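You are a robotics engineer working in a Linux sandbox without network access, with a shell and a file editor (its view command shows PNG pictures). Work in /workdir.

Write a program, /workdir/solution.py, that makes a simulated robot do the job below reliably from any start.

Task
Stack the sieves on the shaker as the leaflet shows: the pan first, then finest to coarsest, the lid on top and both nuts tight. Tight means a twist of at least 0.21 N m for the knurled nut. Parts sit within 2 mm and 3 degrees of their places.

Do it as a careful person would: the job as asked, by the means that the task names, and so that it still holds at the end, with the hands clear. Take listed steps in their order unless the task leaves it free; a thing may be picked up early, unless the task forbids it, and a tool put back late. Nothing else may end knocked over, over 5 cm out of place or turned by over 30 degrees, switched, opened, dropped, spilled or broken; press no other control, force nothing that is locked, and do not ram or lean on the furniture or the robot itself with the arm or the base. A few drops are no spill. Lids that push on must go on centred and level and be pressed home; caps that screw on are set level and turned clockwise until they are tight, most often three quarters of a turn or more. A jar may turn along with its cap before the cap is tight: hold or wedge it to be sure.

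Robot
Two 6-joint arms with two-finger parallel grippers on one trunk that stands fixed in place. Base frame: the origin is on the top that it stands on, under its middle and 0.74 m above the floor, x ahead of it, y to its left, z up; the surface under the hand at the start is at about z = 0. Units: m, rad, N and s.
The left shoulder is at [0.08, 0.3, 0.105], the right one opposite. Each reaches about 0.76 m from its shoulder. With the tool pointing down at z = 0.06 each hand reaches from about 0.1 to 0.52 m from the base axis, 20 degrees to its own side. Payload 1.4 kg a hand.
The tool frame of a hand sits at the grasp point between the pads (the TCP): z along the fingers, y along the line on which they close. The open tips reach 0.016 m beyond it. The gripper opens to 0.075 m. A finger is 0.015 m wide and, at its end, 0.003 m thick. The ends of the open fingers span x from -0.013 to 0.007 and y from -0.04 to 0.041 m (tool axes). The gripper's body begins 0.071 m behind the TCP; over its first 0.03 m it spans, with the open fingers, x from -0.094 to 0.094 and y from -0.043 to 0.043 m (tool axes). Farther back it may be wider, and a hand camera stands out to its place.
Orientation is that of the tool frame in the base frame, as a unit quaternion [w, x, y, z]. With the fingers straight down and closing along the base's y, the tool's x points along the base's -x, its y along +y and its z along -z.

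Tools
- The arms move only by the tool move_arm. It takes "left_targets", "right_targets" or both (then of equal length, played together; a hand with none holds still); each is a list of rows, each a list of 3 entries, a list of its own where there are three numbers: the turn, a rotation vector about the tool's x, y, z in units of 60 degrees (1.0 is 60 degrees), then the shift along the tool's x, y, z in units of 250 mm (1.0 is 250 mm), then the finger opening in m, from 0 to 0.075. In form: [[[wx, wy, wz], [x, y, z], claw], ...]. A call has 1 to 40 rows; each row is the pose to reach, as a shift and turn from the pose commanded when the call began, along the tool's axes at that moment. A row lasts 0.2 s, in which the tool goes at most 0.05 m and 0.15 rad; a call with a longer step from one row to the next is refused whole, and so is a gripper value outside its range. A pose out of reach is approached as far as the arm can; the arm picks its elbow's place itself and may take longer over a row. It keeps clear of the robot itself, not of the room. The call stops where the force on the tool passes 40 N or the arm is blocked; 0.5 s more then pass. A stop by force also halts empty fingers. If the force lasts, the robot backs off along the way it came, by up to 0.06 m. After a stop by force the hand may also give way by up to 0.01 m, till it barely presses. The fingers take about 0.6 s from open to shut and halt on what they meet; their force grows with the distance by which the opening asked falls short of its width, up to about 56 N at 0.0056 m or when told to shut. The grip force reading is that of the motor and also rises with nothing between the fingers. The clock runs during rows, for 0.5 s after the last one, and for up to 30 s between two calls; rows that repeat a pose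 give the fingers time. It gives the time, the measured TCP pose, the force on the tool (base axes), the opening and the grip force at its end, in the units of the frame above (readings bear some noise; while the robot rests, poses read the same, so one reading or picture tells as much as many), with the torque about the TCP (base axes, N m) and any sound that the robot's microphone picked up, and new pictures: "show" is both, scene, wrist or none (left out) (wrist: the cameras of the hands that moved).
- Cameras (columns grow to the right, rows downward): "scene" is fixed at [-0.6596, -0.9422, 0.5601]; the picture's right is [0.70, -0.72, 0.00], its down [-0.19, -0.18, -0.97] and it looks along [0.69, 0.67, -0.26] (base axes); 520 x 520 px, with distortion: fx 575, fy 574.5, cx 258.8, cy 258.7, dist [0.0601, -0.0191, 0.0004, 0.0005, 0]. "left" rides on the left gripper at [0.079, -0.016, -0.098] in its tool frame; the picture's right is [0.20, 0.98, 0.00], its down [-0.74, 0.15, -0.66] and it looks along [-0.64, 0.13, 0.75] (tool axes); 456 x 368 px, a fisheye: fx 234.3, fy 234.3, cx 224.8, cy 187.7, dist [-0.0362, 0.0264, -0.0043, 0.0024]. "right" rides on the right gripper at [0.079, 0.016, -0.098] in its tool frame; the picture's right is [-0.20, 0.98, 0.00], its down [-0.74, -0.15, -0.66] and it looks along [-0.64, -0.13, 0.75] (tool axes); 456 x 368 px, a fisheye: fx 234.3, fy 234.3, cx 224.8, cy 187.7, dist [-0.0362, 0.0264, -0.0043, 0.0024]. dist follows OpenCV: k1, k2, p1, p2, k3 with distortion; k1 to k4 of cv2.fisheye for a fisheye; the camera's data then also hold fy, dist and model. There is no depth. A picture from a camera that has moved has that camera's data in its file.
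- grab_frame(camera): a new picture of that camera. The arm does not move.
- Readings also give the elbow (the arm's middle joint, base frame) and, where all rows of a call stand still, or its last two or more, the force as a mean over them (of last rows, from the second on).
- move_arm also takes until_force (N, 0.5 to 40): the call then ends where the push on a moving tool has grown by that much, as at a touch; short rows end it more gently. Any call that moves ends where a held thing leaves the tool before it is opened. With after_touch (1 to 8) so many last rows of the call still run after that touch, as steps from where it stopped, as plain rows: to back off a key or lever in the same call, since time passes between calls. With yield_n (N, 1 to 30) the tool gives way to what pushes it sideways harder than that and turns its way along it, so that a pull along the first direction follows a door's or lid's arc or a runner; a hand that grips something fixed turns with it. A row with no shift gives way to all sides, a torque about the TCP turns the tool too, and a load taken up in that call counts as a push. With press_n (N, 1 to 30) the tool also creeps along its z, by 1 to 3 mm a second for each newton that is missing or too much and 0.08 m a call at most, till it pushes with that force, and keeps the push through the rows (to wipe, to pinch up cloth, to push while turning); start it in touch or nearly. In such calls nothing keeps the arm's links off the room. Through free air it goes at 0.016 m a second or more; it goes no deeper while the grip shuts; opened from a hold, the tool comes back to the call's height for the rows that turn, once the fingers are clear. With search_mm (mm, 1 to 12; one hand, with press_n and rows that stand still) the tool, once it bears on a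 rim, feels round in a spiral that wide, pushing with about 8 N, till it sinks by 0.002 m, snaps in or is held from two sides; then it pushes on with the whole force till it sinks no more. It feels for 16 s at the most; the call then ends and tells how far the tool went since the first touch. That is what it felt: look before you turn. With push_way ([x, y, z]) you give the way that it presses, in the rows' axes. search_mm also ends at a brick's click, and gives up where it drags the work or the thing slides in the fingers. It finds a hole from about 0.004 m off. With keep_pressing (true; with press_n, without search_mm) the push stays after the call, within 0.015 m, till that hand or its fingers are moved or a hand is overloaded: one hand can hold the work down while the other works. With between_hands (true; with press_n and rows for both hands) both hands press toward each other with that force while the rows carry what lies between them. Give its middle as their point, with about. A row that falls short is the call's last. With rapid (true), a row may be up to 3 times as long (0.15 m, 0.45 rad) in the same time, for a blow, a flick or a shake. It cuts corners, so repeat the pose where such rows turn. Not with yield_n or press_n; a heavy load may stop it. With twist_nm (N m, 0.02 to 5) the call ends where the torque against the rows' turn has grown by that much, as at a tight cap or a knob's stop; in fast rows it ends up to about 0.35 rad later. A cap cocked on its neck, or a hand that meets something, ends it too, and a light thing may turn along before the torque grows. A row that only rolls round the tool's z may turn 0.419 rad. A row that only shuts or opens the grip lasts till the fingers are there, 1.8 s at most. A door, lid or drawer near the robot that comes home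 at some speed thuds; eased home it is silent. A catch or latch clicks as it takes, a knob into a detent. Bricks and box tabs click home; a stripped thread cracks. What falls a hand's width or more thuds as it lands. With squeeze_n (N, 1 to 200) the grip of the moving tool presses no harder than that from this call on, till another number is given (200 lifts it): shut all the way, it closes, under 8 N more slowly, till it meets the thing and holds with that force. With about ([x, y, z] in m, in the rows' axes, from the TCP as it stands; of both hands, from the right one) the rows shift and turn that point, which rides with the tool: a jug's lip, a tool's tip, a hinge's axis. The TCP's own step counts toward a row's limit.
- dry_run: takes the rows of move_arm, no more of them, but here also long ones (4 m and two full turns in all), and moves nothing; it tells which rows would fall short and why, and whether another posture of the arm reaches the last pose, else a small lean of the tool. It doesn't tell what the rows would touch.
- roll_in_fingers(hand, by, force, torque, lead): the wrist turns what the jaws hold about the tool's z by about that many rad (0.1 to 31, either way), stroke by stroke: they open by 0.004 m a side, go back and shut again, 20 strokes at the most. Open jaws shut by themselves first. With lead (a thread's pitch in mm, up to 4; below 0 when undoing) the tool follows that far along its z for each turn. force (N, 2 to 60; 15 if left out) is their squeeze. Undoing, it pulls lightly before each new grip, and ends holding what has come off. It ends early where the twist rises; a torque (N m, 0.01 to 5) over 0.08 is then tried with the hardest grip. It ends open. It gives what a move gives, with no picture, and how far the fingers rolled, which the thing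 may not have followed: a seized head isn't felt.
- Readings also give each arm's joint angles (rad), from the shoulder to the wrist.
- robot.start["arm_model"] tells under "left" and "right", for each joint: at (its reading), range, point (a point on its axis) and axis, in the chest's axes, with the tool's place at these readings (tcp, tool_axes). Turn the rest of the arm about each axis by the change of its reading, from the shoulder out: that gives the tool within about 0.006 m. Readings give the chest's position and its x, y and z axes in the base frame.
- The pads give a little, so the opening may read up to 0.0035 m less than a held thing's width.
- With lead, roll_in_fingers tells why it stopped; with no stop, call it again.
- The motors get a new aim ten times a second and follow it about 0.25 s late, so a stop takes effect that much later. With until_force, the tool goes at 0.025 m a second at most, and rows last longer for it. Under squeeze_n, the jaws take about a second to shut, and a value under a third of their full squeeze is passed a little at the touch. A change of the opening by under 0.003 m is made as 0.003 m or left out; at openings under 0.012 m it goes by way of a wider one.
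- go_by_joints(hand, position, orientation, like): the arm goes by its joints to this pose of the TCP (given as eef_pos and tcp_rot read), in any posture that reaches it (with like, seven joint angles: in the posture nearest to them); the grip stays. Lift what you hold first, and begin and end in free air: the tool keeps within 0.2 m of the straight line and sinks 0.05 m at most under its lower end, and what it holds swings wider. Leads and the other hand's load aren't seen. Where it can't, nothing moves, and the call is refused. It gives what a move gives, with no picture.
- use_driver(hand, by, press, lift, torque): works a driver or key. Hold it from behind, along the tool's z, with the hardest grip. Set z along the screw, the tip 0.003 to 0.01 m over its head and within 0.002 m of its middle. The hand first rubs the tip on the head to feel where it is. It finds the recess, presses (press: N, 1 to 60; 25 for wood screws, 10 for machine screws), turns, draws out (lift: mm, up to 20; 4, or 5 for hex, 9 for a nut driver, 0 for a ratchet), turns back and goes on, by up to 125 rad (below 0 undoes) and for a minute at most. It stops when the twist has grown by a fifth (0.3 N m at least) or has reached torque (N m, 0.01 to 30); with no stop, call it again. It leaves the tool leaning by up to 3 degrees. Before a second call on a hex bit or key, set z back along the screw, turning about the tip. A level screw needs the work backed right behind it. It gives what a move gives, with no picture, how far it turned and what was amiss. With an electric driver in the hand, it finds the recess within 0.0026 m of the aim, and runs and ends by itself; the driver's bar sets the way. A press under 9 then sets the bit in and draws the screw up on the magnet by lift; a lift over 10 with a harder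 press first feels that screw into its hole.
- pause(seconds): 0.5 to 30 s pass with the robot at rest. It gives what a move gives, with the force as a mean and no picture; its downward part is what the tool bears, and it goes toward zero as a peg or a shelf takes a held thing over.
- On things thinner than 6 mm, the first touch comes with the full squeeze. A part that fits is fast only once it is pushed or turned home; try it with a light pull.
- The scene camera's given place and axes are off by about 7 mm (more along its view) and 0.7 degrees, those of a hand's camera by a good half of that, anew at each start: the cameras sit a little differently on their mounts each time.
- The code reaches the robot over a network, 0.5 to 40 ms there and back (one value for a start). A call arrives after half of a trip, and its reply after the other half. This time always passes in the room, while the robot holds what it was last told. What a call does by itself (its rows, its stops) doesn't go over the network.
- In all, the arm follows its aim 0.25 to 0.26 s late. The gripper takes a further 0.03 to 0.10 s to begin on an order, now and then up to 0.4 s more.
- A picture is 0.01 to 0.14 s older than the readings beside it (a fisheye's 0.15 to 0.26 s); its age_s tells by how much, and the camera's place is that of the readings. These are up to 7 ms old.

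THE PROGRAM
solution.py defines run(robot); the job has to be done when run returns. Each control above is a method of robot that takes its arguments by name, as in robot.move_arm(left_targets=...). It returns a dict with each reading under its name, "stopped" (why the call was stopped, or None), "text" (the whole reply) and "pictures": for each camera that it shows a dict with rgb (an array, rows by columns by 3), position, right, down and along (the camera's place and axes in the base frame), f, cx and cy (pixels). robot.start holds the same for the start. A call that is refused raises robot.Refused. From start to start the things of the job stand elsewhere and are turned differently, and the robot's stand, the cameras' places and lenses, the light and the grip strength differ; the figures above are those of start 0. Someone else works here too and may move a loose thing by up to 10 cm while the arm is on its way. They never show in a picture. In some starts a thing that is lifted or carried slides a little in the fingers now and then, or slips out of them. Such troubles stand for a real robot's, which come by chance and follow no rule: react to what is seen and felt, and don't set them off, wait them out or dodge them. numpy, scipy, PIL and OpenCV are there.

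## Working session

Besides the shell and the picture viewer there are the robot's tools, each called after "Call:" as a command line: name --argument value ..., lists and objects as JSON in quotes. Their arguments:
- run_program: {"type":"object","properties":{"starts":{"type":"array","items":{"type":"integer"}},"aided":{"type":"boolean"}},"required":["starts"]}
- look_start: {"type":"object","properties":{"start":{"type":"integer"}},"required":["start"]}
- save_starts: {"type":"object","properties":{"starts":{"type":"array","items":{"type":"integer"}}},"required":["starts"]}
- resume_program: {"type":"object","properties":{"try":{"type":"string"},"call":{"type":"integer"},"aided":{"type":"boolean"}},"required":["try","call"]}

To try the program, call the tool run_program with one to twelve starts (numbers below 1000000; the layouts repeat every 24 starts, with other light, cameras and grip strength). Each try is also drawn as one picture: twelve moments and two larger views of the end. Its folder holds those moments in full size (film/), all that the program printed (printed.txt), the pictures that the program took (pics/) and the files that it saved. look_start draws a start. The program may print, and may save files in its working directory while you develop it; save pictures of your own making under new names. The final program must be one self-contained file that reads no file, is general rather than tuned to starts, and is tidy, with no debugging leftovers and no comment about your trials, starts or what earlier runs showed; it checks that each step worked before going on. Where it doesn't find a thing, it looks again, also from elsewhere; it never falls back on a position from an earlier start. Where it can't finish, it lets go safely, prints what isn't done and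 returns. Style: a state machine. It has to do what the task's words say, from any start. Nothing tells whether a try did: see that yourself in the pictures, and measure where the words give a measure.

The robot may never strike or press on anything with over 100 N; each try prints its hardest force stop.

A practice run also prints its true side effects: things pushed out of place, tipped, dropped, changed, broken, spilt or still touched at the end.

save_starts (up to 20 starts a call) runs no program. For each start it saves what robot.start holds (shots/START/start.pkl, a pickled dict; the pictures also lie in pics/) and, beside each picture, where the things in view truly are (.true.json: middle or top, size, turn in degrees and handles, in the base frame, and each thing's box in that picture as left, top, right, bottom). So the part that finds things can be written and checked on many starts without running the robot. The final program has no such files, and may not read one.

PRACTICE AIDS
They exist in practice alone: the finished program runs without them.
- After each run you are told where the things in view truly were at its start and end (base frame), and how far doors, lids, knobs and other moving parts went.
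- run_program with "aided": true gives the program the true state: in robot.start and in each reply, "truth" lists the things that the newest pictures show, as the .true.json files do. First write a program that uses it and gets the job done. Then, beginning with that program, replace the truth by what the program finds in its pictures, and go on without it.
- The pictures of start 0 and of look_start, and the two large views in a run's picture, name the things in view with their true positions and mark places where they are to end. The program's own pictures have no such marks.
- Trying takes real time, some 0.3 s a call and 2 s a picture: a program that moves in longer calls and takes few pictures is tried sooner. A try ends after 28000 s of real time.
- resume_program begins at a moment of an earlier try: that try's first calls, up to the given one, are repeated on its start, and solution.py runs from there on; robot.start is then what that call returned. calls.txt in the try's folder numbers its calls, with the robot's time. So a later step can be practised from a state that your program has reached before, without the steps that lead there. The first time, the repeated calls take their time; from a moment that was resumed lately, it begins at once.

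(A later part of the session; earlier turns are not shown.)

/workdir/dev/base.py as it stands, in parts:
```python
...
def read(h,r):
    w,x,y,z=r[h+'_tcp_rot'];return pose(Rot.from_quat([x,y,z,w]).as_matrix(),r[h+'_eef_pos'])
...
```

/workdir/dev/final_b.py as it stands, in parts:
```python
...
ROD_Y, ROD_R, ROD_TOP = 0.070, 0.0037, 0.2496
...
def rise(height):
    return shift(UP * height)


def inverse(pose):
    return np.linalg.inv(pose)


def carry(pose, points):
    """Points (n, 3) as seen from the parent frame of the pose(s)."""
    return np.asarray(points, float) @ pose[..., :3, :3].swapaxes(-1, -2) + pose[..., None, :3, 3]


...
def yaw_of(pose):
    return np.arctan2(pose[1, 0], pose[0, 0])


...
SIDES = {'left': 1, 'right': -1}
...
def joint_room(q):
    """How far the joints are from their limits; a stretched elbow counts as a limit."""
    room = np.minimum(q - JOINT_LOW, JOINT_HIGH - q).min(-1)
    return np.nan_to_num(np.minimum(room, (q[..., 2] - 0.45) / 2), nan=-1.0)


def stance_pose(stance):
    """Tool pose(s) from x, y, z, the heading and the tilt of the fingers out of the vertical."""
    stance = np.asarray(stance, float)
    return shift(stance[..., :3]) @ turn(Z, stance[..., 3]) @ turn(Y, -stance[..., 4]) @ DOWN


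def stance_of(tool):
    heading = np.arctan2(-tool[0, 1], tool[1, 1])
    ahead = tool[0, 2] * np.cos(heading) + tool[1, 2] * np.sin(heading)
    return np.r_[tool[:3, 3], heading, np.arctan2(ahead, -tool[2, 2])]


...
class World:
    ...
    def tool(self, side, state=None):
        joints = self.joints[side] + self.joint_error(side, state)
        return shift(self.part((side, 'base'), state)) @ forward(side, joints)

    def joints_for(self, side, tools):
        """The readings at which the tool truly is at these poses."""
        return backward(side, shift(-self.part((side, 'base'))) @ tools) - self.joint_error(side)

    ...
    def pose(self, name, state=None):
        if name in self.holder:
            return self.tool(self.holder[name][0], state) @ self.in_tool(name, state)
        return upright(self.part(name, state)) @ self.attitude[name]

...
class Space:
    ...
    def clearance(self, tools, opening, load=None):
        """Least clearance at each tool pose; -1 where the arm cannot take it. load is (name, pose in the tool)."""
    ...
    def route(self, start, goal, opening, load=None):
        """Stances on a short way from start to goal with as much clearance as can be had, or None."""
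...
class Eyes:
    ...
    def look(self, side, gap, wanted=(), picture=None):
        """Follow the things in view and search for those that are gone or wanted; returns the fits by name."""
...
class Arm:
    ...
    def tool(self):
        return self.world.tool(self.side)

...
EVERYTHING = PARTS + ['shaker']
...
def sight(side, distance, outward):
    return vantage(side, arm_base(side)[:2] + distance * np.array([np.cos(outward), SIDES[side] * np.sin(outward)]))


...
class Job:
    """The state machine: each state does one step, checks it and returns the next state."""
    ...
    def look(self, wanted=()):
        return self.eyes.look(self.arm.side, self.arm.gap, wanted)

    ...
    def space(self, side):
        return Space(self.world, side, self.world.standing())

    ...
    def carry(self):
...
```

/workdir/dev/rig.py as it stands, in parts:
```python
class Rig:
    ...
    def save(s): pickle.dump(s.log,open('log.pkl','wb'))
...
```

```bash
cd /workdir && sed -n 1,359p dev/src/45_eyes.py
```

```text
# ------------------------------------------------------------------ finding and following the things

TABLE_COLOUR = np.array([180.0, 155.0, 125.0])
GREY = np.array([0.13, 0.14])  # red minus green and green minus blue of a grey thing, as shares of its brightness
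BAND_HUE = {'blue sieve': -2.06, 'green sieve': 2.55, 'yellow sieve': 1.32, 'red sieve': 0.0}
KINDS = {'shaker': ['shaker'], 'lid': ['lid'], 'ring': RINGS + UNNAMED, NUTS[0]: NUTS}
STANDING = (0.03, 0.03, 0.0003, 0.003, 0.003, 0.1)  # how far the pose of a thing on the table may be from a guess at it
ROLLED = (0.03, 0.03, 0.0005, 0.05, 0.05, 0.2)  # that of a fallen nut
TUMBLED = (0.03, 0.03, 0.02, 0.1, 0.1, 0.1)  # that of another fallen part
CIRCLE = turn(Z, np.arange(48) * np.pi / 24)[:, :3, 0]


def footprint(name):
    return {'lid': LID_R, 'shaker': 0.068}.get(name, NUT_R if name in NUTS else RING_R)


def stack_top(name):
    """The height at which a part would rest on the stack."""
    if name in RINGS:
        return PAN_SEAT + RING_PITCH * RINGS.index(name)
    return LID_SEAT if name == 'lid' else LID_SEAT + LID_TOP


def middle_of(pose):
    """A point on a part's axis that is near the middle of a nut's knurl."""
    return carry(pose, [0.0115 * UP])[..., 0, :]


def is_overturned(name, pose):
    return name in NUTS and lean_of(pose) > 0.4


def attitudes(name, most_lean):
    """The poses in which a fallen part may lie with its lowest point at height 0."""
    leans, step = ((0, 0.73, np.pi / 2, np.pi), 0.4) if name in NUTS else (np.arange(5) * 0.22, 0.22)
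    poses = [turn(Z, way) @ turn(Y, lean) for lean in leans if lean <= most_lean
             for way in np.linspace(0, 2 * np.pi, int(2 * np.pi * np.sin(lean) / step) + 1, endpoint=False)]
    return [rise(-lowest(name, pose)) @ pose for pose in poses]


def sure_score(name):
    """The score of a fit above which a fallen part surely lies as it was fitted."""
    return 0.85 if name in NUTS else 0.62 if name == 'pan' else 0.7


@dataclass
class Guess:
    score: float
    pose: np.ndarray
    rest: np.ndarray  # the same attitude and height over the origin
    blur: float  # at which it was scored


def best_apart(guesses, apart, most):
    """The best of the guesses that differ in their place or in the way that their axis points."""
    best = []
    for guess in sorted(guesses, key=lambda entry: -entry.score):
        if all(length(guess.pose[:2, 3] - kept.pose[:2, 3]) > apart
               or length(guess.pose[:3, Z] - kept.pose[:3, Z]) > 0.35 for kept in best):
            best.append(guess)
        if len(best) == most:
            break
    return best


def best_yaw(view, into, name, guess):
    """The guessed pose, turned so that the ears of the lid or the corners of the shaker fit."""
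    if name not in ('lid', 'shaker'):
        return guess.pose
    tries = []
    for yaw in np.arange(-1.57, 1.57, 0.07) if name == 'lid' else np.arange(-0.3, 0.31, 0.03):
        poses = shift(grid((-0.003, 0, 0.003), (-0.003, 0, 0.003), (0,))) @ guess.pose @ turn(Z, yaw)
        scores = view.match(thing_edges(name, inverse(into @ poses[4])[:3, 3]), into @ poses, guess.blur)
        tries.append((scores.max(), poses[scores.argmax()]))
    return max(tries, key=lambda entry: entry[0])[1]


def is_brass(colours):
    return (colours[..., 1] > 0.16) & (colours[..., 1] < 0.5) & (colours[..., 2] > 0.32) & (colours[..., 0] > 50)


def white_balance(picture):
    """Gains that give the table its usual colour. It is the warmer part of what the picture's upper half shows."""
    pixels = cv2.blur(picture['rgb'], (5, 5))[:len(picture['rgb']) // 2].reshape(-1, 3).astype(float)
    pixels = pixels[(pixels.min(1) > 40) & (pixels.max(1) < 250)]
    hues = np.log(pixels[:, [0, 2]] / pixels[:, [1]])
    warmth = hues[:, 0] - hues[:, 1]
    table = (warmth >= np.percentile(warmth, 70)) & (warmth <= np.percentile(warmth, 90))
    for _ in range(3):
        table = length(hues - np.median(hues[table], 0)) < 0.05
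    return TABLE_COLOUR / np.median(pixels[table], 0)


def levelling_blur(picture):
    """The blur that makes a camera's pictures as soft as those of any other, judged by its strongest edges."""
    grey = picture['rgb'].astype(np.float32).mean(2)
    rows, columns = np.indices(grey.shape)
    inside = np.hypot(rows - picture['cy'], columns - picture['cx']) < 0.95 * picture['f']
    fine, coarse = (np.hypot(*np.gradient(cv2.GaussianBlur(grey, (0, 0), blur))) for blur in (0.6, 2.5))
    strong = inside & (coarse > np.percentile(coarse[inside], 98.5))
    ratio = np.median(cv2.dilate(fine, np.ones((3, 3)))[strong] / coarse[strong]) ** 2
    return np.sqrt(np.clip(0.52 - (6.58 - 0.69 * ratio) / (ratio - 1), 0.35 ** 2, 0.72 ** 2))


def ring_name(view, name, pose):
    """Which ring this is, by the colour of its wall; None if that does not show clearly."""
    eye = inverse(pose)[:3, 3]
    angle, height = grid(np.arctan2(eye[1], eye[0]) + np.linspace(-0.8, 0.8, 33), np.linspace(0.014, 0.028, 5)).T
    wall = view.colours_on(name, pose, np.c_[RING_R * np.cos(angle), RING_R * np.sin(angle), height])
    around = view.colours_on(name, pose, 0.085 * CIRCLE)
    pixels_high = view.focal[0] * 0.024 * (length(eye[:2]) - RING_R) / length(eye - 0.02 * UP) ** 2
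    if len(wall) < 60 or len(around) < 10 or pixels_high < 2.5:
        return None
    tint = wall[:, 1:] - GREY
    tint = np.median(tint[np.argsort(-length(tint))[:len(tint) // 3]], 0)
    for candidate, hue in BAND_HUE.items():
        if length(tint) > 0.25 and abs(wrap(np.arctan2(tint[1], tint[0]) - hue)) < 0.3:
            return candidate
    if length(tint) < 0.15 and pixels_high > 5:
        shade, warmth = np.percentile(wall[:, 0], 25) / np.percentile(around[:, 0], 70), np.median(wall[:, 2])
        if shade > 0.6 and warmth > 0.17:
            return 'pan'
        if shade < 0.56 and warmth < 0.155:
            return 'black sieve'
    return None


def is_convincing(view, name, fit):
    if fit is None or fit.score < (0.57 if name in NUTS else 0.7 if name == 'pan' else 0.62) or fit.surprise > 20:
        return False
    if view.share(name, fit.pose) < (0.3 if name == 'shaker' else 0.5):
        return False
    if name not in NUTS:
        return True
    brass = is_brass(view.colours(carry(fit.pose, 0.009 * CIRCLE + 0.013 * UP)))
    plain_around = np.abs(view.colours(fit.middle + 0.028 * CIRCLE)[:, 2] - 0.2) < 0.08
    return brass.mean() > (0.2 if fit.score > 0.72 else 0.7) and plain_around.mean() > 0.5


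class Eyes:
    """Looks with the hand cameras and keeps the world up to date."""

    def __init__(self, robot, world):
        self.robot, self.world = robot, world
        pictures = robot.start['pictures']
        self.levels = {side: (white_balance(pictures[side]), levelling_blur(pictures[side])) for side in SIDES}
        self.mounted = set()  # the cameras whose place on the hand has been measured
        self.lost = set(PARTS + UNNAMED + ['shaker'])  # the things whose place is not known now
        self.fixed = {'shaker'}  # the things that nobody moves
        self.fallen = {}  # the parts that may lie anyhow: where they fell

    def give_up_on(self, name):
        """A part may have fallen or been knocked over. The nuts cannot be told apart."""
        self.lost.add(name)
        self.fallen[name] = self.world.pose(name)[:2, 3]
        self.world.forget(name)
        for twin in set(NUTS) - self.fixed if name in NUTS else ():
            self.fallen.setdefault(twin, self.fallen[name])

    def look(self, side, gap, wanted=(), picture=None):
        """Follow the things in view and search for those that are gone or wanted; returns the fits by name."""
        world = self.world
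        view = View(picture or self.robot.grab_frame(camera=side)['pictures'][side], *self.levels[side])
        if side not in self.mounted and gap > 0.07:
            self.find_fingers(view, side, gap)
        held = [name for name, holder in world.holder.items() if holder[0] == side]
        view.mask_hand(world.mount(side), gap + 0.005 * (gap > 0.01 and bool(held)))
        balls = arm_balls(other(side), world.joints[other(side)])
        view.mask_balls(carry(inverse(world.camera(side)), balls[:, :3]), balls[:, 3])
        lost_before, fits = set(self.lost), {}
        poses = self.place_blockers(view, side)
        telling = {name: view.share(name, pose) ** 2 * footprint(name) / length(pose[:3, 3])
                   for name, pose in poses.items()}
        for name in sorted(poses, key=lambda n: (n not in held, -telling[n])):
            self.follow(view, side, name, fits)
        sought = (self.lost - lost_before) | (self.lost & set(wanted))
        for name in sorted(self.fallen):
            if name in sought or name in fits and fits[name].score < sure_score(name):
                self.search_fallen(view, side, name, fits)
        for kind, names in KINDS.items():
            if sought & self.lost & set(names):
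                self.search(view, side, kind, fits)
        self.name_rings(view, side, fits)
        return fits

    def place_blockers(self, view, side):
        into = inverse(self.world.camera(side))
        view.blockers = {name: into @ self.world.pose(name) for name in sorted(self.world.known - self.lost)}
        return view.blockers

    def is_loose(self, name):
        return name not in self.fixed and name not in self.world.holder

    def seen_from(self, side, name):
        return lambda state: inverse(self.world.camera(side, state)) @ self.world.pose(name, state)

    def take_in(self, name, pose_at, fit):
        """Pass a fit on to the filter; the smaller a thing is, the less its apparent size tells of its distance."""
        distance, depth_share = length(fit.middle), 0.04 if name in NUTS else 0.006 if name == 'fingers' else 0.003
        lever = np.eye(6)
        lever[:3, 3:] = np.cross(np.eye(3), fit.pose[:3, 3] - fit.middle).T
        floor = np.diag([(0.0001 + 0.0005 * distance) ** 2] * 3 + [0.005 ** 2] * 3)
        floor[:3, :3] += depth_share ** 2 * np.outer(fit.middle, fit.middle)
        weight = np.linalg.solve(np.eye(6) + fit.weight @ lever @ floor @ lever.T, fit.weight)
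        self.world.observe(pose_at, fit.pose, weight)

    def find_fingers(self, view, side, gap):
        def pose_at(state):
            return inverse(self.world.mount(side, state))

        fit = view.fit('fingers', *self.world.expect(pose_at), finger_edges(gap))
        if fit and fit.score > 0.75:
            self.take_in('fingers', pose_at, fit)
            self.mounted.add(side)

    def follow(self, view, side, name, fits):
        expected, cov = self.world.expect(self.seen_from(side, name))
        size = view.focal[0] * footprint(name) / length(expected[:3, 3])
        share = view.share(name, expected)
        if share < (0.3 if self.is_loose(name) else 0.15) or size < (6 if name in NUTS else 20):
            return
        fit = view.fit(name, expected, cov)
        if fit and fit.score > (0.4 if name in self.world.holder else 0.5) and fit.surprise < 30 and fit.extent > 30:
            self.take_in(name, self.seen_from(side, name), fit)
            fits[name] = fit
        elif share > 0.55 and self.is_loose(name):
            self.lost.add(name)
        self.place_blockers(view, side)

    def is_free(self, places, kind):
        """Which places lie on the table, away from the robot and from the things whose place is known."""
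        x, y = places.T
        free = (x > -0.02) & (x < 0.66) & (np.abs(y) < 0.8)
        taken = [(np.zeros(2), 0.05)] + [(arm_base(side)[:2], 0.045) for side in SIDES]
        taken += [(pose[:2, 3], footprint(name)) for name, pose in self.world.standing(self.lost).items()]
        for centre, radius in taken:
            free &= length(places - centre) > radius + footprint(kind) - 0.012
        return free

    def scan(self, view, side, kind, rest, is_possible):
        """Score a thing in the pose rest, shifted to each possible place in view; returns the good guesses."""
        camera, cov = self.world.expect(lambda state: self.world.camera(side, state))
        into, eye = inverse(camera), camera[:3, 3]
        height = PLATE_TOP if kind == 'shaker' else 0.028 if kind in ['ring'] + RINGS else 0.012
        middle = carry(rest, [height * UP])[0]
        doubt = min(int(np.sqrt(cov[3, 3] + cov[4, 4]) / 0.022), 2) * (kind not in NUTS)
        guesses = []
        for step, blur, closest, farthest in ((4, 2.5, 0, 6 * footprint(kind)), (2, 1.3, 6 * footprint(kind), 0.6)):
            rays = view.all_rays[::step, ::step].reshape(-1, 3) @ camera[:3, :3].T
            reach = (middle[2] - eye[2]) / np.minimum(rays[:, 2], -1e-6)
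            sight = (rays * reach[:, None])[(reach > closest) & (reach <= farthest)]
            sight = sight[is_possible(eye[:2] + sight[:, :2])]
            if kind in NUTS:
                sight = sight[is_brass(view.colours(sight @ camera[:3, :3]))]
            tiles = np.unique((sight[:, :2] / 0.07).round(), axis=0, return_inverse=True)[1].ravel()
            for tile in np.unique(tiles):
                edges = thing_edges(kind, carry(inverse(rest), [middle - sight[tiles == tile].mean(0)])[0])
                edges = edges[length(edges[:, 0, :2]) < 0.056] if kind == 'lid' else edges
                points = np.vstack([sight[tiles == tile] * (1 + 0.045 * k) for k in range(-doubt, doubt + 1)])
                poses = shift(eye + points - middle) @ rest
                scores = view.match(edges[::len(edges) // 50 + 1], into @ poses, blur)
                guesses += [Guess(scores[k], poses[k], rest, blur) for k in np.argsort(-scores)[:12] if scores[k] > 0.3]
        return guesses

    def examine(self, view, side, name, guess, spread):
        """Fit a thing at a guess; returns the pose at which it would rest there, and the fit if that is convincing."""
        world, into = self.world, inverse(self.world.camera(side))
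        start = best_yaw(view, into, name, guess)
        pose = rise(guess.rest[2, 3] - start[2, 3]) @ start
        expected, cov = world.expect(lambda state: inverse(world.camera(side, state)) @ pose)
        axes = np.kron(np.eye(2), into[:3, :3])
        cov += axes @ np.diag(np.square(spread)) @ axes.T
        leeway = np.repeat((0.12 * footprint(name), max(0.015, spread[3])), 3)
        fit = view.fit(name, into @ start, np.diag(leeway ** 2))
        fit = fit and view.refine(name, fit.pose, expected, cov)
        return pose, fit if is_convincing(view, name, fit) else None

    def take_up(self, view, side, name, pose, spread, fit):
        self.world.put(name, pose, spread)
        self.take_in(name, self.seen_from(side, name), fit)
        self.lost.discard(name)
        self.world.sites.append(self.world.pose(name)[:2, 3])
        for stale in self.lost & self.world.known:
            if length((self.world.pose(stale) - self.world.pose(name))[:3, 3]) < min(map(footprint, (name, stale))) / 2:
                self.world.forget(stale)
        self.place_blockers(view, side)
        return fit

    def search(self, view, side, kind, fits):
        """Take up the things of a kind that stand where nothing was known to be."""
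        guesses = self.scan(view, side, kind, np.eye(4), lambda places: self.is_free(places, kind))
        for guess in best_apart(guesses, 0.8 * footprint(kind), {'ring': 9, 'shaker': 3, 'lid': 3}.get(kind, 6)):
            missing = [name for name in (UNNAMED if kind == 'ring' else KINDS[kind]) if name in self.lost]
            if not missing or not self.is_free(guess.pose[None, :2, 3], kind)[0]:
                continue
            pose, fit = self.examine(view, side, missing[0], guess, STANDING)
            if not fit and kind == 'ring' and 'pan' not in fits:
                pose, fit = self.examine(view, side, 'pan', guess, STANDING)
            if fit and self.is_free((self.world.camera(side) @ fit.pose)[None, :2, 3], kind)[0]:
                fits[missing[0]] = self.take_up(view, side, missing[0], pose, STANDING, fit)

    def landings(self, name):
        """Where a fallen part may lie: the height of what bears it, the area's centre and radius, and its most lean."""
        shaker, fall = self.world.pose('shaker')[:2, 3], self.fallen[name]
        if name in NUTS:
            return [(0, fall, 1, np.pi), (PLATE_TOP, shaker, 0.11, np.pi), (stack_top(name), shaker, 0.08, np.pi)]
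        return [(0, fall, 0.17, 0), (0, fall, 0.15, 1), (RING_H - RING_SKIRT / 2, fall, 0.12, 0.5),
                (stack_top(name), shaker, 0.06, 0.5)]

    def merit_of_landing(self, view, side, name, fit):
        """The merit of a fit of a fallen part. With so many ways in which it may lie, only a good view of it counts."""
        pose, eye = self.world.camera(side) @ fit.pose, inverse(fit.pose)[:3, 3]
        others = np.array(list(self.world.standing(self.lost | {name}).values()))
        if length(middle_of(others) - middle_of(pose)).min() < 0.022:
            return 0
        if name in NUTS:
            return fit.merit - 1.5 * length(eye) ** 2 * is_overturned(name, pose)
        if view.share(name, fit.pose) < 0.7 or eye[2] < 0.3 * length(eye):
            return 0
        return fit.merit if name == 'lid' or ring_name(view, name, fit.pose) in (name, None) else 0

    def search_fallen(self, view, side, name, fits):
        """Take up a part that has fallen, whether it lies on the table, on another part or on the shaker."""
        spread = ROLLED if name in NUTS else TUMBLED
        best, found = fits[name].score + 0.03 if name in fits else 0.55, None
        for floor, centre, radius, most_lean in self.landings(name):
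            guesses = []
            for rest in attitudes(name, most_lean):
                guesses += self.scan(view, side, name, rise(floor) @ rest, lambda at: length(at - centre) < radius)
            for guess in best_apart(guesses, 0.5 * footprint(name), 12):
                pose, fit = self.examine(view, side, name, guess, spread)
                merit = self.merit_of_landing(view, side, name, fit) if fit else 0
                if merit > best:
                    best, found = merit, (pose, spread, fit)
            if best > sure_score(name) + 0.05:
                break
        if found:
            fits[name] = self.take_up(view, side, name, *found)

    def name_rings(self, view, side, fits):
        """Name the rings on the table by their colours; the newest sight of a ring counts."""
        for old in [name for name in fits if name in KINDS['ring'] and self.is_loose(name)]:
            new = ring_name(view, old, view.blockers[old])
            if new and new not in fits and self.is_loose(new):
                self.rename(old, new)
                fits[new] = fits.pop(old)
                self.place_blockers(view, side)
        for name in self.lost & set(UNNAMED):
            self.world.forget(name)

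    def name_last_ring(self):
        """If one ring is missing and one is left without a name, they are the same."""
        unnamed, missing = set(UNNAMED) - self.lost, set(RINGS) & self.lost
        if len(unnamed) == len(missing) == 1:
            self.rename(*unnamed, *missing)

    def rename(self, old, new):
        self.world.rename(old, new)
        self.lost = self.lost - {new} | {old}
```

```bash
cd /workdir && export OMP_NUM_THREADS=1 OPENBLAS_NUM_THREADS=1 && cat > dev/t69.py <<'E'
# wake + first route on saved starts
exec(open('/workdir/dev/lib.py').read())
class R:
    class Refused(Exception): pass
    def __init__(s,st): s.start=st
def load(n):
    st=pickle.load(open(f'/workdir/shots/{n}/start.pkl','rb')); job=Job(R(st))
    for side,arm in job.arms.items():
        job.eyes.look(side,arm.gap,EVERYTHING,st['pictures'][side])
    return job
if __name__=='__main__':
  for n in map(int,sys.argv[1:]):
    job=load(n);w=job.world
    print(n,'known',sorted(w.known-job.eyes.lost))
    if 'shaker' in w.known: print(' shaker',w.pose('shaker')[:3,3],yaw_of(w.pose('shaker')))
    for side in SIDES:
        arm=job.arms[side];sp=job.space(side)
        c75,c20=(sp.clearance(arm.tool[None],o)[0] for o in (.075,.02))
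        if c75>.03: continue
        print(' ',side,'stance',stance_of(arm.tool),'clear %.4f %.4f'%(c75,c20))
        if 'shaker' in w.known:
            for r in (1,-1): print('   rod top in tool',carry(inverse(arm.tool)@w.pose('shaker'),[(0,r*ROD_Y,ROD_TOP)])[0])
        rt=sp.route(stance_of(arm.tool),sight(side,.2,0),.02)
        print(rt)
        st=np.vstack([np.linspace(a,b,8) for a,b in zip(rt,rt[1:])])
        print((sp.clearance(stance_pose(st),.02)*1000).round(0))
E
python dev/t69.py 124 123 3 4 15 17; cat runs/042_start124/pics/000_left.json | head -c 900; echo; cat runs/042_start124/pics/009_left.json | head -c 900
```

```text
124 known ['black sieve', 'blue sieve', 'lid', 'shaker', 'yellow sieve']
 shaker [0.3713 0.2115 0.0002] -0.008660935292943001
  left stance [0.422  0.281  0.134  0.0385 0.1033] clear -0.0076 -0.0076
   rod top in tool [ 0.0381 -0.0018 -0.1203]
   rod top in tool [ 0.0451 -0.1415 -0.116 ]
[[ 0.422   0.281   0.134   0.0385  0.1033]
 [ 0.3773  0.3494  0.1398  0.1538  0.0165]
 [ 0.2484  0.3609  0.1467 -0.0115  0.0666]
 [ 0.23    0.3     0.15    0.      0.06  ]]
[-7. -8.  1. 11. 10. 11. 16. 23. 23. 22. 26. 29. 31. 31. 39. 47. 47. 43. 40. 38. 36. 35. 34. 34.]
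123 known ['black sieve', 'lid', 'shaker', 'yellow sieve']
 shaker [0.3702 0.2108 0.0001] -0.06167120064307424
  left stance [0.4072 0.2995 0.1431 0.0122 0.052 ] clear 0.0070 0.0070
   rod top in tool [ 0.0274 -0.0186 -0.1082]
   rod top in tool [ 0.0377 -0.1582 -0.1087]
[[ 0.4072  0.2995  0.1431  0.0122  0.052 ]
 [ 0.3798  0.3522  0.1212  0.4745  0.0009]
 [ 0.2692  0.3689  0.1376 -0.1871 -0.0599]
 [ 0.23    0.3     0.15    0.      0.06  ]]
[ 7. 11. 12. 13. 16. 21. 27. 34. 34. 30. 32. 37. 38. 35. 31. 33. 33. 31. 30. 31. 34. 37. 34. 33.]
3 known ['black sieve', 'lid', 'shaker', 'yellow sieve']
 shaker [0.3699 0.2108 0.    ] -0.0684024965621853
  left stance [ 0.4068  0.2913  0.1435 -0.0114  0.0518] clear 0.0045 0.0045
   rod top in tool [ 0.0266 -0.0142 -0.1074]
   rod top in tool [ 0.0348 -0.1539 -0.1037]
[[ 0.4068  0.2913  0.1435 -0.0114  0.0518]
 [ 0.3983  0.3678  0.1296  0.5721 -0.0055]
 [ 0.2692  0.3636  0.138  -0.1885 -0.0599]
 [ 0.23    0.3     0.15    0.      0.06  ]]
[ 3.  7. 13. 21. 25. 24. 23. 24. 24. 46. 42. 42. 42. 38. 29. 29. 29. 28. 28. 30. 34. 37. 34. 33.]
4 known ['blue sieve', 'first nut', 'lid', 'shaker', 'yellow sieve']
 shaker [0.3728 0.2084 0.0001] 0.0053501894550203564
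  left stance [0.4036 0.2968 0.1329 0.0145 0.0163] clear 0.0047 0.0047
   rod top in tool [ 0.0295 -0.0203 -0.117 ]
   rod top in tool [ 0.0309 -0.1603 -0.1143]
[[ 0.4036  0.2968  0.1329  0.0145  0.0163]
 [ 0.3744  0.3713  0.1245  0.4794 -0.0384]
 [ 0.2688  0.3588  0.1293 -0.2331  0.0098]
 [ 0.23    0.3     0.15    0.      0.06  ]]
[ 3. 11. 15. 19. 26. 34. 44. 50. 50. 48. 45. 45. 41. 33. 26. 29. 29. 29. 30. 32. 35. 36. 35. 34.]
15 known ['black sieve', 'lid', 'shaker', 'yellow sieve']
 shaker [0.3727 0.3103 0.0001] 0.04420603599226693
  left stance [0.4083 0.3024 0.1172 0.0106 0.035 ] clear 0.0202 0.0277
   rod top in tool [ 0.0334  0.0815 -0.1318]
   rod top in tool [ 0.0286 -0.0584 -0.135 ]
[[0.4083 0.3024 0.1172 0.0106 0.035 ]
 [0.3446 0.3037 0.1302 0.0169 0.0412]
 [0.23   0.3    0.15   0.     0.06  ]]
[29. 23. 18. 15. 14. 16. 15. 15. 15. 15. 16. 14. 20. 31. 42. 34.]
17 known ['blue sieve', 'first nut', 'lid', 'red sieve', 'shaker', 'yellow sieve']
 shaker [0.371  0.2082 0.0001] 0.03340946909404656
  left stance [ 0.3921  0.2197  0.1253  0.0295 -0.0087] clear 0.0113 0.0218
   rod top in tool [ 0.0229  0.0597 -0.124 ]
   rod top in tool [ 0.0224 -0.0803 -0.1246]
[[ 0.3921  0.2197  0.1253  0.0295 -0.0087]
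 [ 0.4036  0.2071  0.1741 -0.2823  0.2333]
 [ 0.3763  0.2076  0.1964 -0.241   0.2504]
 [ 0.2934  0.2054  0.218  -0.4274  0.3017]
 [ 0.23    0.3     0.15    0.      0.06  ]]
[21. 23. 24. 26. 27. 28. 27. 26. 26. 26. 26. 26. 25. 26. 27. 28. 28. 28. 25. 26. 27. 31. 39. 49. 49. 52. 39. 31. 29. 33. 39. 33.]
{"position": [0.3299, 0.2622, 0.2195], "right": [-0.2561, 0.9656, -0.0466], "down": [0.6799, 0.2141, 0.7013], "along": [0.6871, 0.148, -0.7114], "f": 234.3, "cx": 224.8, "cy": 187.7, "fy": 234.3, "dist": [-0.0362, 0.0264, -0.0043, 0.0024], "model": "fisheye", "age_s": 0.193}
{"position": [0.3388, 0.2491, 0.2543], "right": [-0.4343, 0.8703, -0.232], "down": [0.4988, 0.4469, 0.7426], "along": [0.75, 0.2069, -0.6282], "f": 234.3, "cx": 224.8, "cy": 187.7, "fy": 234.3, "dist": [-0.0362, 0.0264, -0.0043, 0.0024], "model": "fisheye", "age_s": 0.179}
```

```bash
cd /workdir && export OMP_NUM_THREADS=1 OPENBLAS_NUM_THREADS=1 && cat > dev/t70.py <<'E'
# starts near the rods: clearance at the start and when raised
exec(open('/workdir/dev/t69.py').read().split("if __name__")[0])
for n in map(int,sys.argv[1:]):
    job=load(n);w=job.world
    for side in SIDES:
        arm=job.arms[side];sp=job.space(side)
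        c75,c20=(sp.clearance(arm.tool[None],o)[0] for o in (.075,.02))
        if 'shaker' not in w.known: print(n,n%24,'no shaker'); break
        if c75>.03: continue
        rods=[carry(inverse(arm.tool)@w.pose('shaker'),[(0,r*ROD_Y,ROD_TOP)])[0] for r in (1,-1)]
        rod=min(rods,key=lambda r:abs(r[1]))
        ups=np.array([rise(h)@arm.tool for h in (0,.02,.03,.04)])
        print(n,n%24,side,'z %.3f tilt %.2f'%(arm.tool[2,3],stance_of(arm.tool)[4]),'rod',(rod*1000).round(0),'clear',(sp.clearance(ups,.02)*1000).round(0),'room',joint_room(w.joints_for(side,ups)).round(2),flush=True)
E
(python dev/t70.py $(seq 1000 1059) 124 123 > /tmp/o1 2>&1 &  python dev/t70.py $(seq 1060 1119) 3 4 15 17 > /tmp/o2 2>&1; wait); cat /tmp/o1 /tmp/o2 | sort -k2,2n -s
```

```text
1008 0 no shaker
1032 0 no shaker
1056 0 no shaker
1080 0 no shaker
1104 0 no shaker
1010 2 no shaker
1034 2 no shaker
1058 2 no shaker
1082 2 no shaker
1106 2 no shaker
1011 3 left z 0.143 tilt 0.05 rod [  28.  -19. -108.] clear [    7. -1000. -1000. -1000.] room [ 0.06 -0.03 -0.08 -0.13]
1035 3 left z 0.139 tilt 0.04 rod [  30.  -21. -112.] clear [    6. -1000. -1000. -1000.] room [ 0.06 -0.03 -0.08 -0.13]
1059 3 left z 0.145 tilt 0.06 rod [  26.  -14. -106.] clear [    5. -1000. -1000. -1000.] room [ 0.06 -0.03 -0.08 -0.13]
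123 3 left z 0.143 tilt 0.05 rod [  27.  -19. -108.] clear [    7. -1000. -1000. -1000.] room [ 0.06 -0.03 -0.08 -0.13]
1083 3 left z 0.139 tilt 0.04 rod [  29.  -21. -112.] clear [    7. -1000. -1000. -1000.] room [ 0.06 -0.03 -0.08 -0.13]
1107 3 left z 0.145 tilt 0.05 rod [  29.  -14. -106.] clear [    5. -1000. -1000. -1000.] room [ 0.06 -0.03 -0.08 -0.13]
3 3 left z 0.144 tilt 0.05 rod [  27.  -14. -107.] clear [    4. -1000. -1000. -1000.] room [ 0.05 -0.03 -0.08 -0.13]
1012 4 left z 0.225 tilt 0.14 rod [-45. -42. -24.] clear [-1000. -1000. -1000. -1000.] room [-0.06 -0.16 -0.21 -0.27]
1036 4 left z 0.140 tilt 0.03 rod [  27.  -17. -111.] clear [    4. -1000. -1000. -1000.] room [ 0.08 -0.01 -0.06 -0.11]
124 4 left z 0.134 tilt 0.10 rod [  38.   -2. -120.] clear [   -8.     3. -1000. -1000.] room [ 0.17  0.08  0.03 -0.01]
1060 4 left z 0.141 tilt 0.04 rod [  27.  -16. -110.] clear [    4. -1000. -1000. -1000.] room [ 0.08 -0.01 -0.06 -0.11]
1084 4 left z 0.130 tilt 0.10 rod [  38.   -3. -124.] clear [   -7.    -0. -1000. -1000.] room [ 0.17  0.08  0.03 -0.01]
1108 4 left z 0.140 tilt 0.04 rod [  26.  -17. -111.] clear [    4. -1000. -1000. -1000.] room [ 0.08 -0.01 -0.06 -0.11]
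4 4 left z 0.133 tilt 0.02 rod [  30.  -20. -117.] clear [    5. -1000. -1000. -1000.] room [ 0.08 -0.01 -0.06 -0.11]
1013 5 no shaker
1037 5 no shaker
1061 5 no shaker
1085 5 no shaker
1109 5 no shaker
1014 6 no shaker
1038 6 no shaker
1062 6 no shaker
1086 6 no shaker
1110 6 no shaker
1016 8 no shaker
1040 8 no shaker
1064 8 no shaker
1088 8 no shaker
1112 8 no shaker
1017 9 no shaker
1041 9 no shaker
1065 9 no shaker
1089 9 no shaker
1113 9 no shaker
1018 10 no shaker
1042 10 no shaker
1066 10 no shaker
1090 10 no shaker
1114 10 no shaker
1022 14 no shaker
1046 14 no shaker
1070 14 no shaker
1094 14 no shaker
1118 14 no shaker
1023 15 left z 0.116 tilt 0.02 rod [  28.  -59. -136.] clear [   27.    27. -1000. -1000.] room [ 0.16  0.07  0.03 -0.02]
1047 15 left z 0.115 tilt 0.01 rod [  29.  -58. -137.] clear [   27.    27. -1000. -1000.] room [ 0.16  0.07  0.03 -0.02]
1071 15 left z 0.117 tilt 0.03 rod [  24.  -57. -133.] clear [   22.    22. -1000. -1000.] room [ 0.16  0.07  0.03 -0.02]
1095 15 left z 0.118 tilt 0.03 rod [  25.  -56. -133.] clear [   22.    22. -1000. -1000.] room [ 0.16  0.07  0.03 -0.02]
1119 15 no shaker
15 15 left z 0.117 tilt 0.03 rod [  29.  -58. -135.] clear [   28.    28. -1000. -1000.] room [ 0.15  0.07  0.03 -0.02]
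1001 17 left z 0.126 tilt -0.01 rod [  22.   57. -123.] clear [   19. -1000. -1000. -1000.] room [ 0.12  0.03 -0.01 -0.06]
1025 17 left z 0.125 tilt -0.00 rod [  23.   59. -124.] clear [   21. -1000. -1000. -1000.] room [ 0.11  0.03 -0.02 -0.06]
1049 17 left z 0.126 tilt -0.01 rod [  23.   57. -123.] clear [   19. -1000. -1000. -1000.] room [ 0.12  0.03 -0.01 -0.06]
1073 17 left z 0.126 tilt -0.01 rod [  23.   57. -123.] clear [   19. -1000. -1000. -1000.] room [ 0.12  0.03 -0.01 -0.06]
1097 17 left z 0.124 tilt -0.02 rod [  24.   62. -126.] clear [   24. -1000. -1000. -1000.] room [ 0.11  0.03 -0.02 -0.06]
17 17 left z 0.125 tilt -0.01 rod [  23.   60. -124.] clear [   22. -1000. -1000. -1000.] room [ 0.11  0.03 -0.02 -0.06]
1002 18 no shaker
1026 18 no shaker
1050 18 no shaker
1074 18 no shaker
1098 18 no shaker
1003 19 no shaker
1027 19 no shaker
1051 19 no shaker
1075 19 no shaker
1099 19 no shaker
1007 23 no shaker
1031 23 no shaker
1055 23 no shaker
1079 23 no shaker
1103 23 no shaker
```

```bash
cd /workdir && export OMP_NUM_THREADS=1 && python - <<'E'
import pickle,numpy as np
from PIL import Image,ImageDraw
ns=[1012,1119,1014,1084]
im=Image.new('RGB',(456*2+368,368*len(ns)));d=ImageDraw.Draw(im)
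for i,n in enumerate(ns):
    st=pickle.load(open(f'shots/{n}/start.pkl','rb'))
    im.paste(Image.fromarray(st['pictures']['scene']['rgb']).resize((368,368)),(0,368*i))
    for j,s in enumerate(('left','right')): im.paste(Image.fromarray(st['pictures'][s]['rgb']),(368+456*j,368*i))
    d.text((3,368*i+3),str(n),fill=(255,0,0))
im.save('view/a.png')
import glob
rows=[]
for n in list(range(24))+list(range(1000,1120))+[123,124]:
    st=pickle.load(open(f'shots/{n}/start.pkl','rb'))
    rows.append((n%24,n,st['left_eef_pos'],st['right_eef_pos']))
for l in range(24):
    r=[x for x in rows if x[0]==l]
    L=np.array([x[2] for x in r]);R=np.array([x[3] for x in r])
    print(l,'L',np.median(L,0).round(3),'R',np.median(R,0).round(3),'outliers',[(x[1],x[2],x[3]) for x in r if np.abs(np.array(x[2])-np.median(L,0)).max()>.012 or np.abs(np.array(x[3])-np.median(R,0)).max()>.012])
E
```

```text
0 L [0.398 0.293 0.116] R [ 0.398 -0.295  0.124] outliers []
1 L [0.397 0.294 0.117] R [ 0.397 -0.295  0.125] outliers []
2 L [0.398 0.294 0.117] R [ 0.397 -0.294  0.125] outliers []
3 L [0.398 0.3   0.142] R [ 0.398 -0.294  0.124] outliers []
4 L [0.398 0.298 0.139] R [ 0.397 -0.294  0.126] outliers [(1012, [0.3393, 0.3345, 0.2227], [0.3973, -0.2947, 0.1258]), (1084, [0.4174, 0.2819, 0.1284], [0.3973, -0.2944, 0.1256]), (124, [0.4175, 0.2818, 0.1282], [0.3975, -0.2945, 0.1258])]
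5 L [0.397 0.294 0.118] R [ 0.398 -0.294  0.125] outliers []
6 L [0.398 0.295 0.111] R [ 0.188 -0.63   0.117] outliers []
7 L [0.397 0.294 0.118] R [ 0.398 -0.294  0.126] outliers []
8 L [0.398 0.293 0.117] R [ 0.398 -0.294  0.125] outliers []
9 L [0.397 0.294 0.118] R [ 0.397 -0.294  0.125] outliers []
10 L [0.398 0.294 0.117] R [ 0.398 -0.294  0.124] outliers []
11 L [0.398 0.294 0.117] R [ 0.397 -0.295  0.125] outliers []
12 L [0.196 0.524 0.125] R [ 0.398 -0.295  0.125] outliers []
13 L [0.397 0.294 0.118] R [ 0.397 -0.295  0.125] outliers []
14 L [0.397 0.294 0.118] R [ 0.398 -0.294  0.124] outliers []
15 L [0.398 0.298 0.116] R [ 0.398 -0.294  0.124] outliers [(1119, [0.4466, 0.2433, 0.1242], [0.3977, -0.2943, 0.1245])]
16 L [0.397 0.294 0.117] R [ 0.398 -0.294  0.125] outliers []
17 L [0.388 0.222 0.124] R [ 0.399 -0.294  0.127] outliers []
18 L [0.398 0.295 0.119] R [ 0.397 -0.294  0.125] outliers []
19 L [0.397 0.294 0.118] R [ 0.398 -0.294  0.125] outliers []
20 L [0.398 0.294 0.117] R [ 0.398 -0.294  0.125] outliers []
21 L [0.398 0.294 0.116] R [ 0.396 -0.295  0.127] outliers []
22 L [0.398 0.295 0.118] R [ 0.397 -0.294  0.125] outliers []
23 L [0.398 0.294 0.118] R [ 0.398 -0.294  0.125] outliers []
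```

View /workdir/view/a.png

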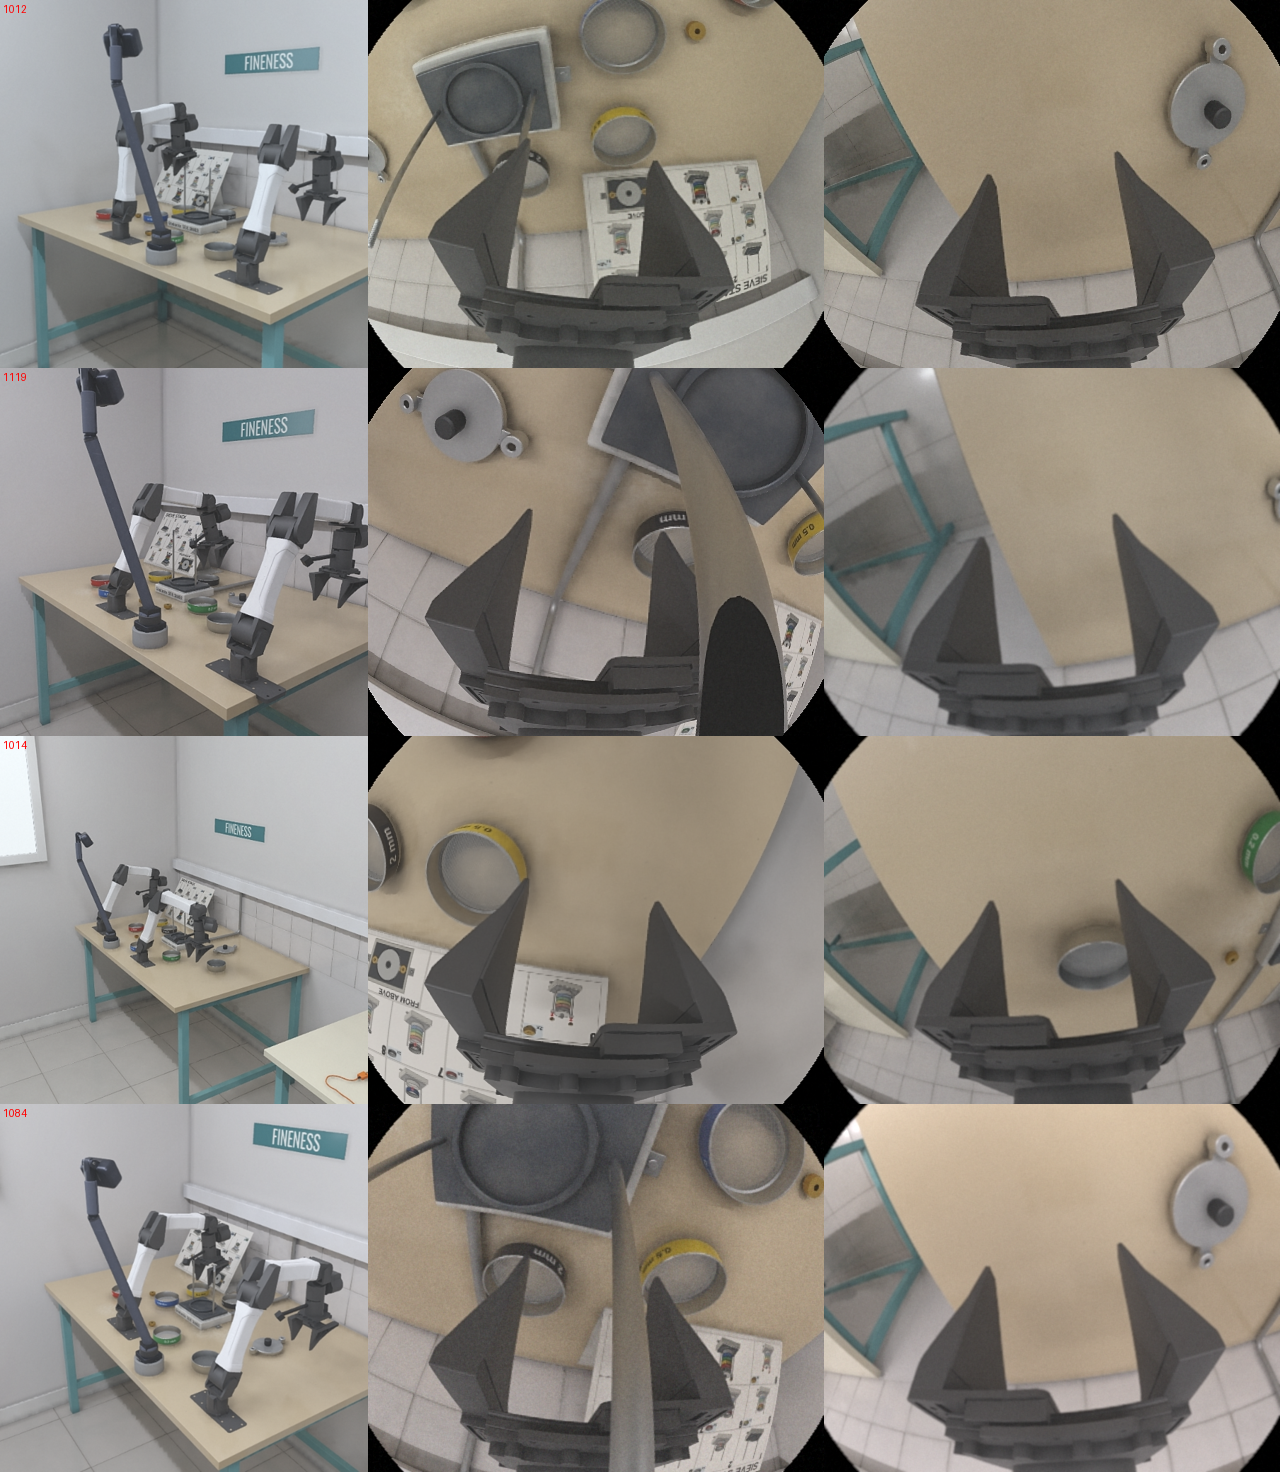

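Call:
save_starts --starts '[2020,2044,2068,2092,2116,2140,2164,2188,2212,2236,2031,2055,2079,2103,2127,2151,2175,2199,2223,2247]'

```text
shots/2020: start.pkl, pics/000_scene.true.json, pics/000_right.true.json, pics/000_left.true.json
shots/2044: start.pkl, pics/000_scene.true.json, pics/000_right.true.json, pics/000_left.true.json
shots/2068: start.pkl, pics/000_scene.true.json, pics/000_right.true.json, pics/000_left.true.json
shots/2092: start.pkl, pics/000_scene.true.json, pics/000_right.true.json, pics/000_left.true.json
shots/2116: start.pkl, pics/000_scene.true.json, pics/000_right.true.json, pics/000_left.true.json
shots/2140: start.pkl, pics/000_scene.true.json, pics/000_right.true.json, pics/000_left.true.json
shots/2164: start.pkl, pics/000_scene.true.json, pics/000_right.true.json, pics/000_left.true.json
shots/2188: start.pkl, pics/000_scene.true.json, pics/000_right.true.json, pics/000_left.true.json
shots/2212: start.pkl, pics/000_scene.true.json, pics/000_right.true.json, pics/000_left.true.json
shots/2236: start.pkl, pics/000_scene.true.json, pics/000_right.true.json, pics/000_left.true.json
shots/2031: start.pkl, pics/000_scene.true.json, pics/000_right.true.json, pics/000_left.true.json
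shots/2055: start.pkl, pics/000_scene.true.json, pics/000_right.true.json, pics/000_left.true.json
shots/2079: start.pkl, pics/000_scene.true.json, pics/000_right.true.json, pics/000_left.true.json
shots/2103: start.pkl, pics/000_scene.true.json, pics/000_right.true.json, pics/000_left.true.json
shots/2127: start.pkl, pics/000_scene.true.json, pics/000_right.true.json, pics/000_left.true.json
shots/2151: start.pkl, pics/000_scene.true.json, pics/000_right.true.json, pics/000_left.true.json
shots/2175: start.pkl, pics/000_scene.true.json, pics/000_right.true.json, pics/000_left.true.json
shots/2199: start.pkl, pics/000_scene.true.json, pics/000_right.true.json, pics/000_left.true.json
shots/2223: start.pkl, pics/000_scene.true.json, pics/000_right.true.json, pics/000_left.true.json
shots/2247: start.pkl, pics/000_scene.true.json, pics/000_right.true.json, pics/000_left.true.json
```

Call:
save_starts --starts '[2019,2043,2067,2091,2115,2139,2163,2187,2211,2235,2033,2057,2081,2105,2129,2153,2177,2201,2225,2249]'

```text
shots/2019: start.pkl, pics/000_scene.true.json, pics/000_right.true.json, pics/000_left.true.json
shots/2043: start.pkl, pics/000_scene.true.json, pics/000_right.true.json, pics/000_left.true.json
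shots/2067: start.pkl, pics/000_scene.true.json, pics/000_right.true.json, pics/000_left.true.json
shots/2091: start.pkl, pics/000_scene.true.json, pics/000_right.true.json, pics/000_left.true.json
shots/2115: start.pkl, pics/000_scene.true.json, pics/000_right.true.json, pics/000_left.true.json
shots/2139: start.pkl, pics/000_scene.true.json, pics/000_right.true.json, pics/000_left.true.json
shots/2163: start.pkl, pics/000_scene.true.json, pics/000_right.true.json, pics/000_left.true.json
shots/2187: start.pkl, pics/000_scene.true.json, pics/000_right.true.json, pics/000_left.true.json
shots/2211: start.pkl, pics/000_scene.true.json, pics/000_right.true.json, pics/000_left.true.json
shots/2235: start.pkl, pics/000_scene.true.json, pics/000_right.true.json, pics/000_left.true.json
shots/2033: start.pkl, pics/000_scene.true.json, pics/000_right.true.json, pics/000_left.true.json
shots/2057: start.pkl, pics/000_scene.true.json, pics/000_right.true.json, pics/000_left.true.json
shots/2081: start.pkl, pics/000_scene.true.json, pics/000_right.true.json, pics/000_left.true.json
shots/2105: start.pkl, pics/000_scene.true.json, pics/000_right.true.json, pics/000_left.true.json
shots/2129: start.pkl, pics/000_scene.true.json, pics/000_right.true.json, pics/000_left.true.json
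shots/2153: start.pkl, pics/000_scene.true.json, pics/000_right.true.json, pics/000_left.true.json
shots/2177: start.pkl, pics/000_scene.true.json, pics/000_right.true.json, pics/000_left.true.json
shots/2201: start.pkl, pics/000_scene.true.json, pics/000_right.true.json, pics/000_left.true.json
shots/2225: start.pkl, pics/000_scene.true.json, pics/000_right.true.json, pics/000_left.true.json
shots/2249: start.pkl, pics/000_scene.true.json, pics/000_right.true.json, pics/000_left.true.json
```

Call:
save_starts --starts '[2260,2284,2308,2332,2356,2380,2404,2428,2452,2476,2271,2295,2319,2343,2367,2391,2415,2439,2463,2487]'

```text
shots/2260: start.pkl, pics/000_scene.true.json, pics/000_right.true.json, pics/000_left.true.json
shots/2284: start.pkl, pics/000_scene.true.json, pics/000_right.true.json, pics/000_left.true.json
shots/2308: start.pkl, pics/000_scene.true.json, pics/000_right.true.json, pics/000_left.true.json
shots/2332: start.pkl, pics/000_scene.true.json, pics/000_right.true.json, pics/000_left.true.json
shots/2356: start.pkl, pics/000_scene.true.json, pics/000_right.true.json, pics/000_left.true.json
shots/2380: start.pkl, pics/000_scene.true.json, pics/000_right.true.json, pics/000_left.true.json
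shots/2404: start.pkl, pics/000_scene.true.json, pics/000_right.true.json, pics/000_left.true.json
shots/2428: start.pkl, pics/000_scene.true.json, pics/000_right.true.json, pics/000_left.true.json
shots/2452: start.pkl, pics/000_scene.true.json, pics/000_right.true.json, pics/000_left.true.json
shots/2476: start.pkl, pics/000_scene.true.json, pics/000_right.true.json, pics/000_left.true.json
shots/2271: start.pkl, pics/000_scene.true.json, pics/000_right.true.json, pics/000_left.true.json
shots/2295: start.pkl, pics/000_scene.true.json, pics/000_right.true.json, pics/000_left.true.json
shots/2319: start.pkl, pics/000_scene.true.json, pics/000_right.true.json, pics/000_left.true.json
shots/2343: start.pkl, pics/000_scene.true.json, pics/000_right.true.json, pics/000_left.true.json
shots/2367: start.pkl, pics/000_scene.true.json, pics/000_right.true.json, pics/000_left.true.json
shots/2391: start.pkl, pics/000_scene.true.json, pics/000_right.true.json, pics/000_left.true.json
shots/2415: start.pkl, pics/000_scene.true.json, pics/000_right.true.json, pics/000_left.true.json
shots/2439: start.pkl, pics/000_scene.true.json, pics/000_right.true.json, pics/000_left.true.json
shots/2463: start.pkl, pics/000_scene.true.json, pics/000_right.true.json, pics/000_left.true.json
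shots/2487: start.pkl, pics/000_scene.true.json, pics/000_right.true.json, pics/000_left.true.json
```

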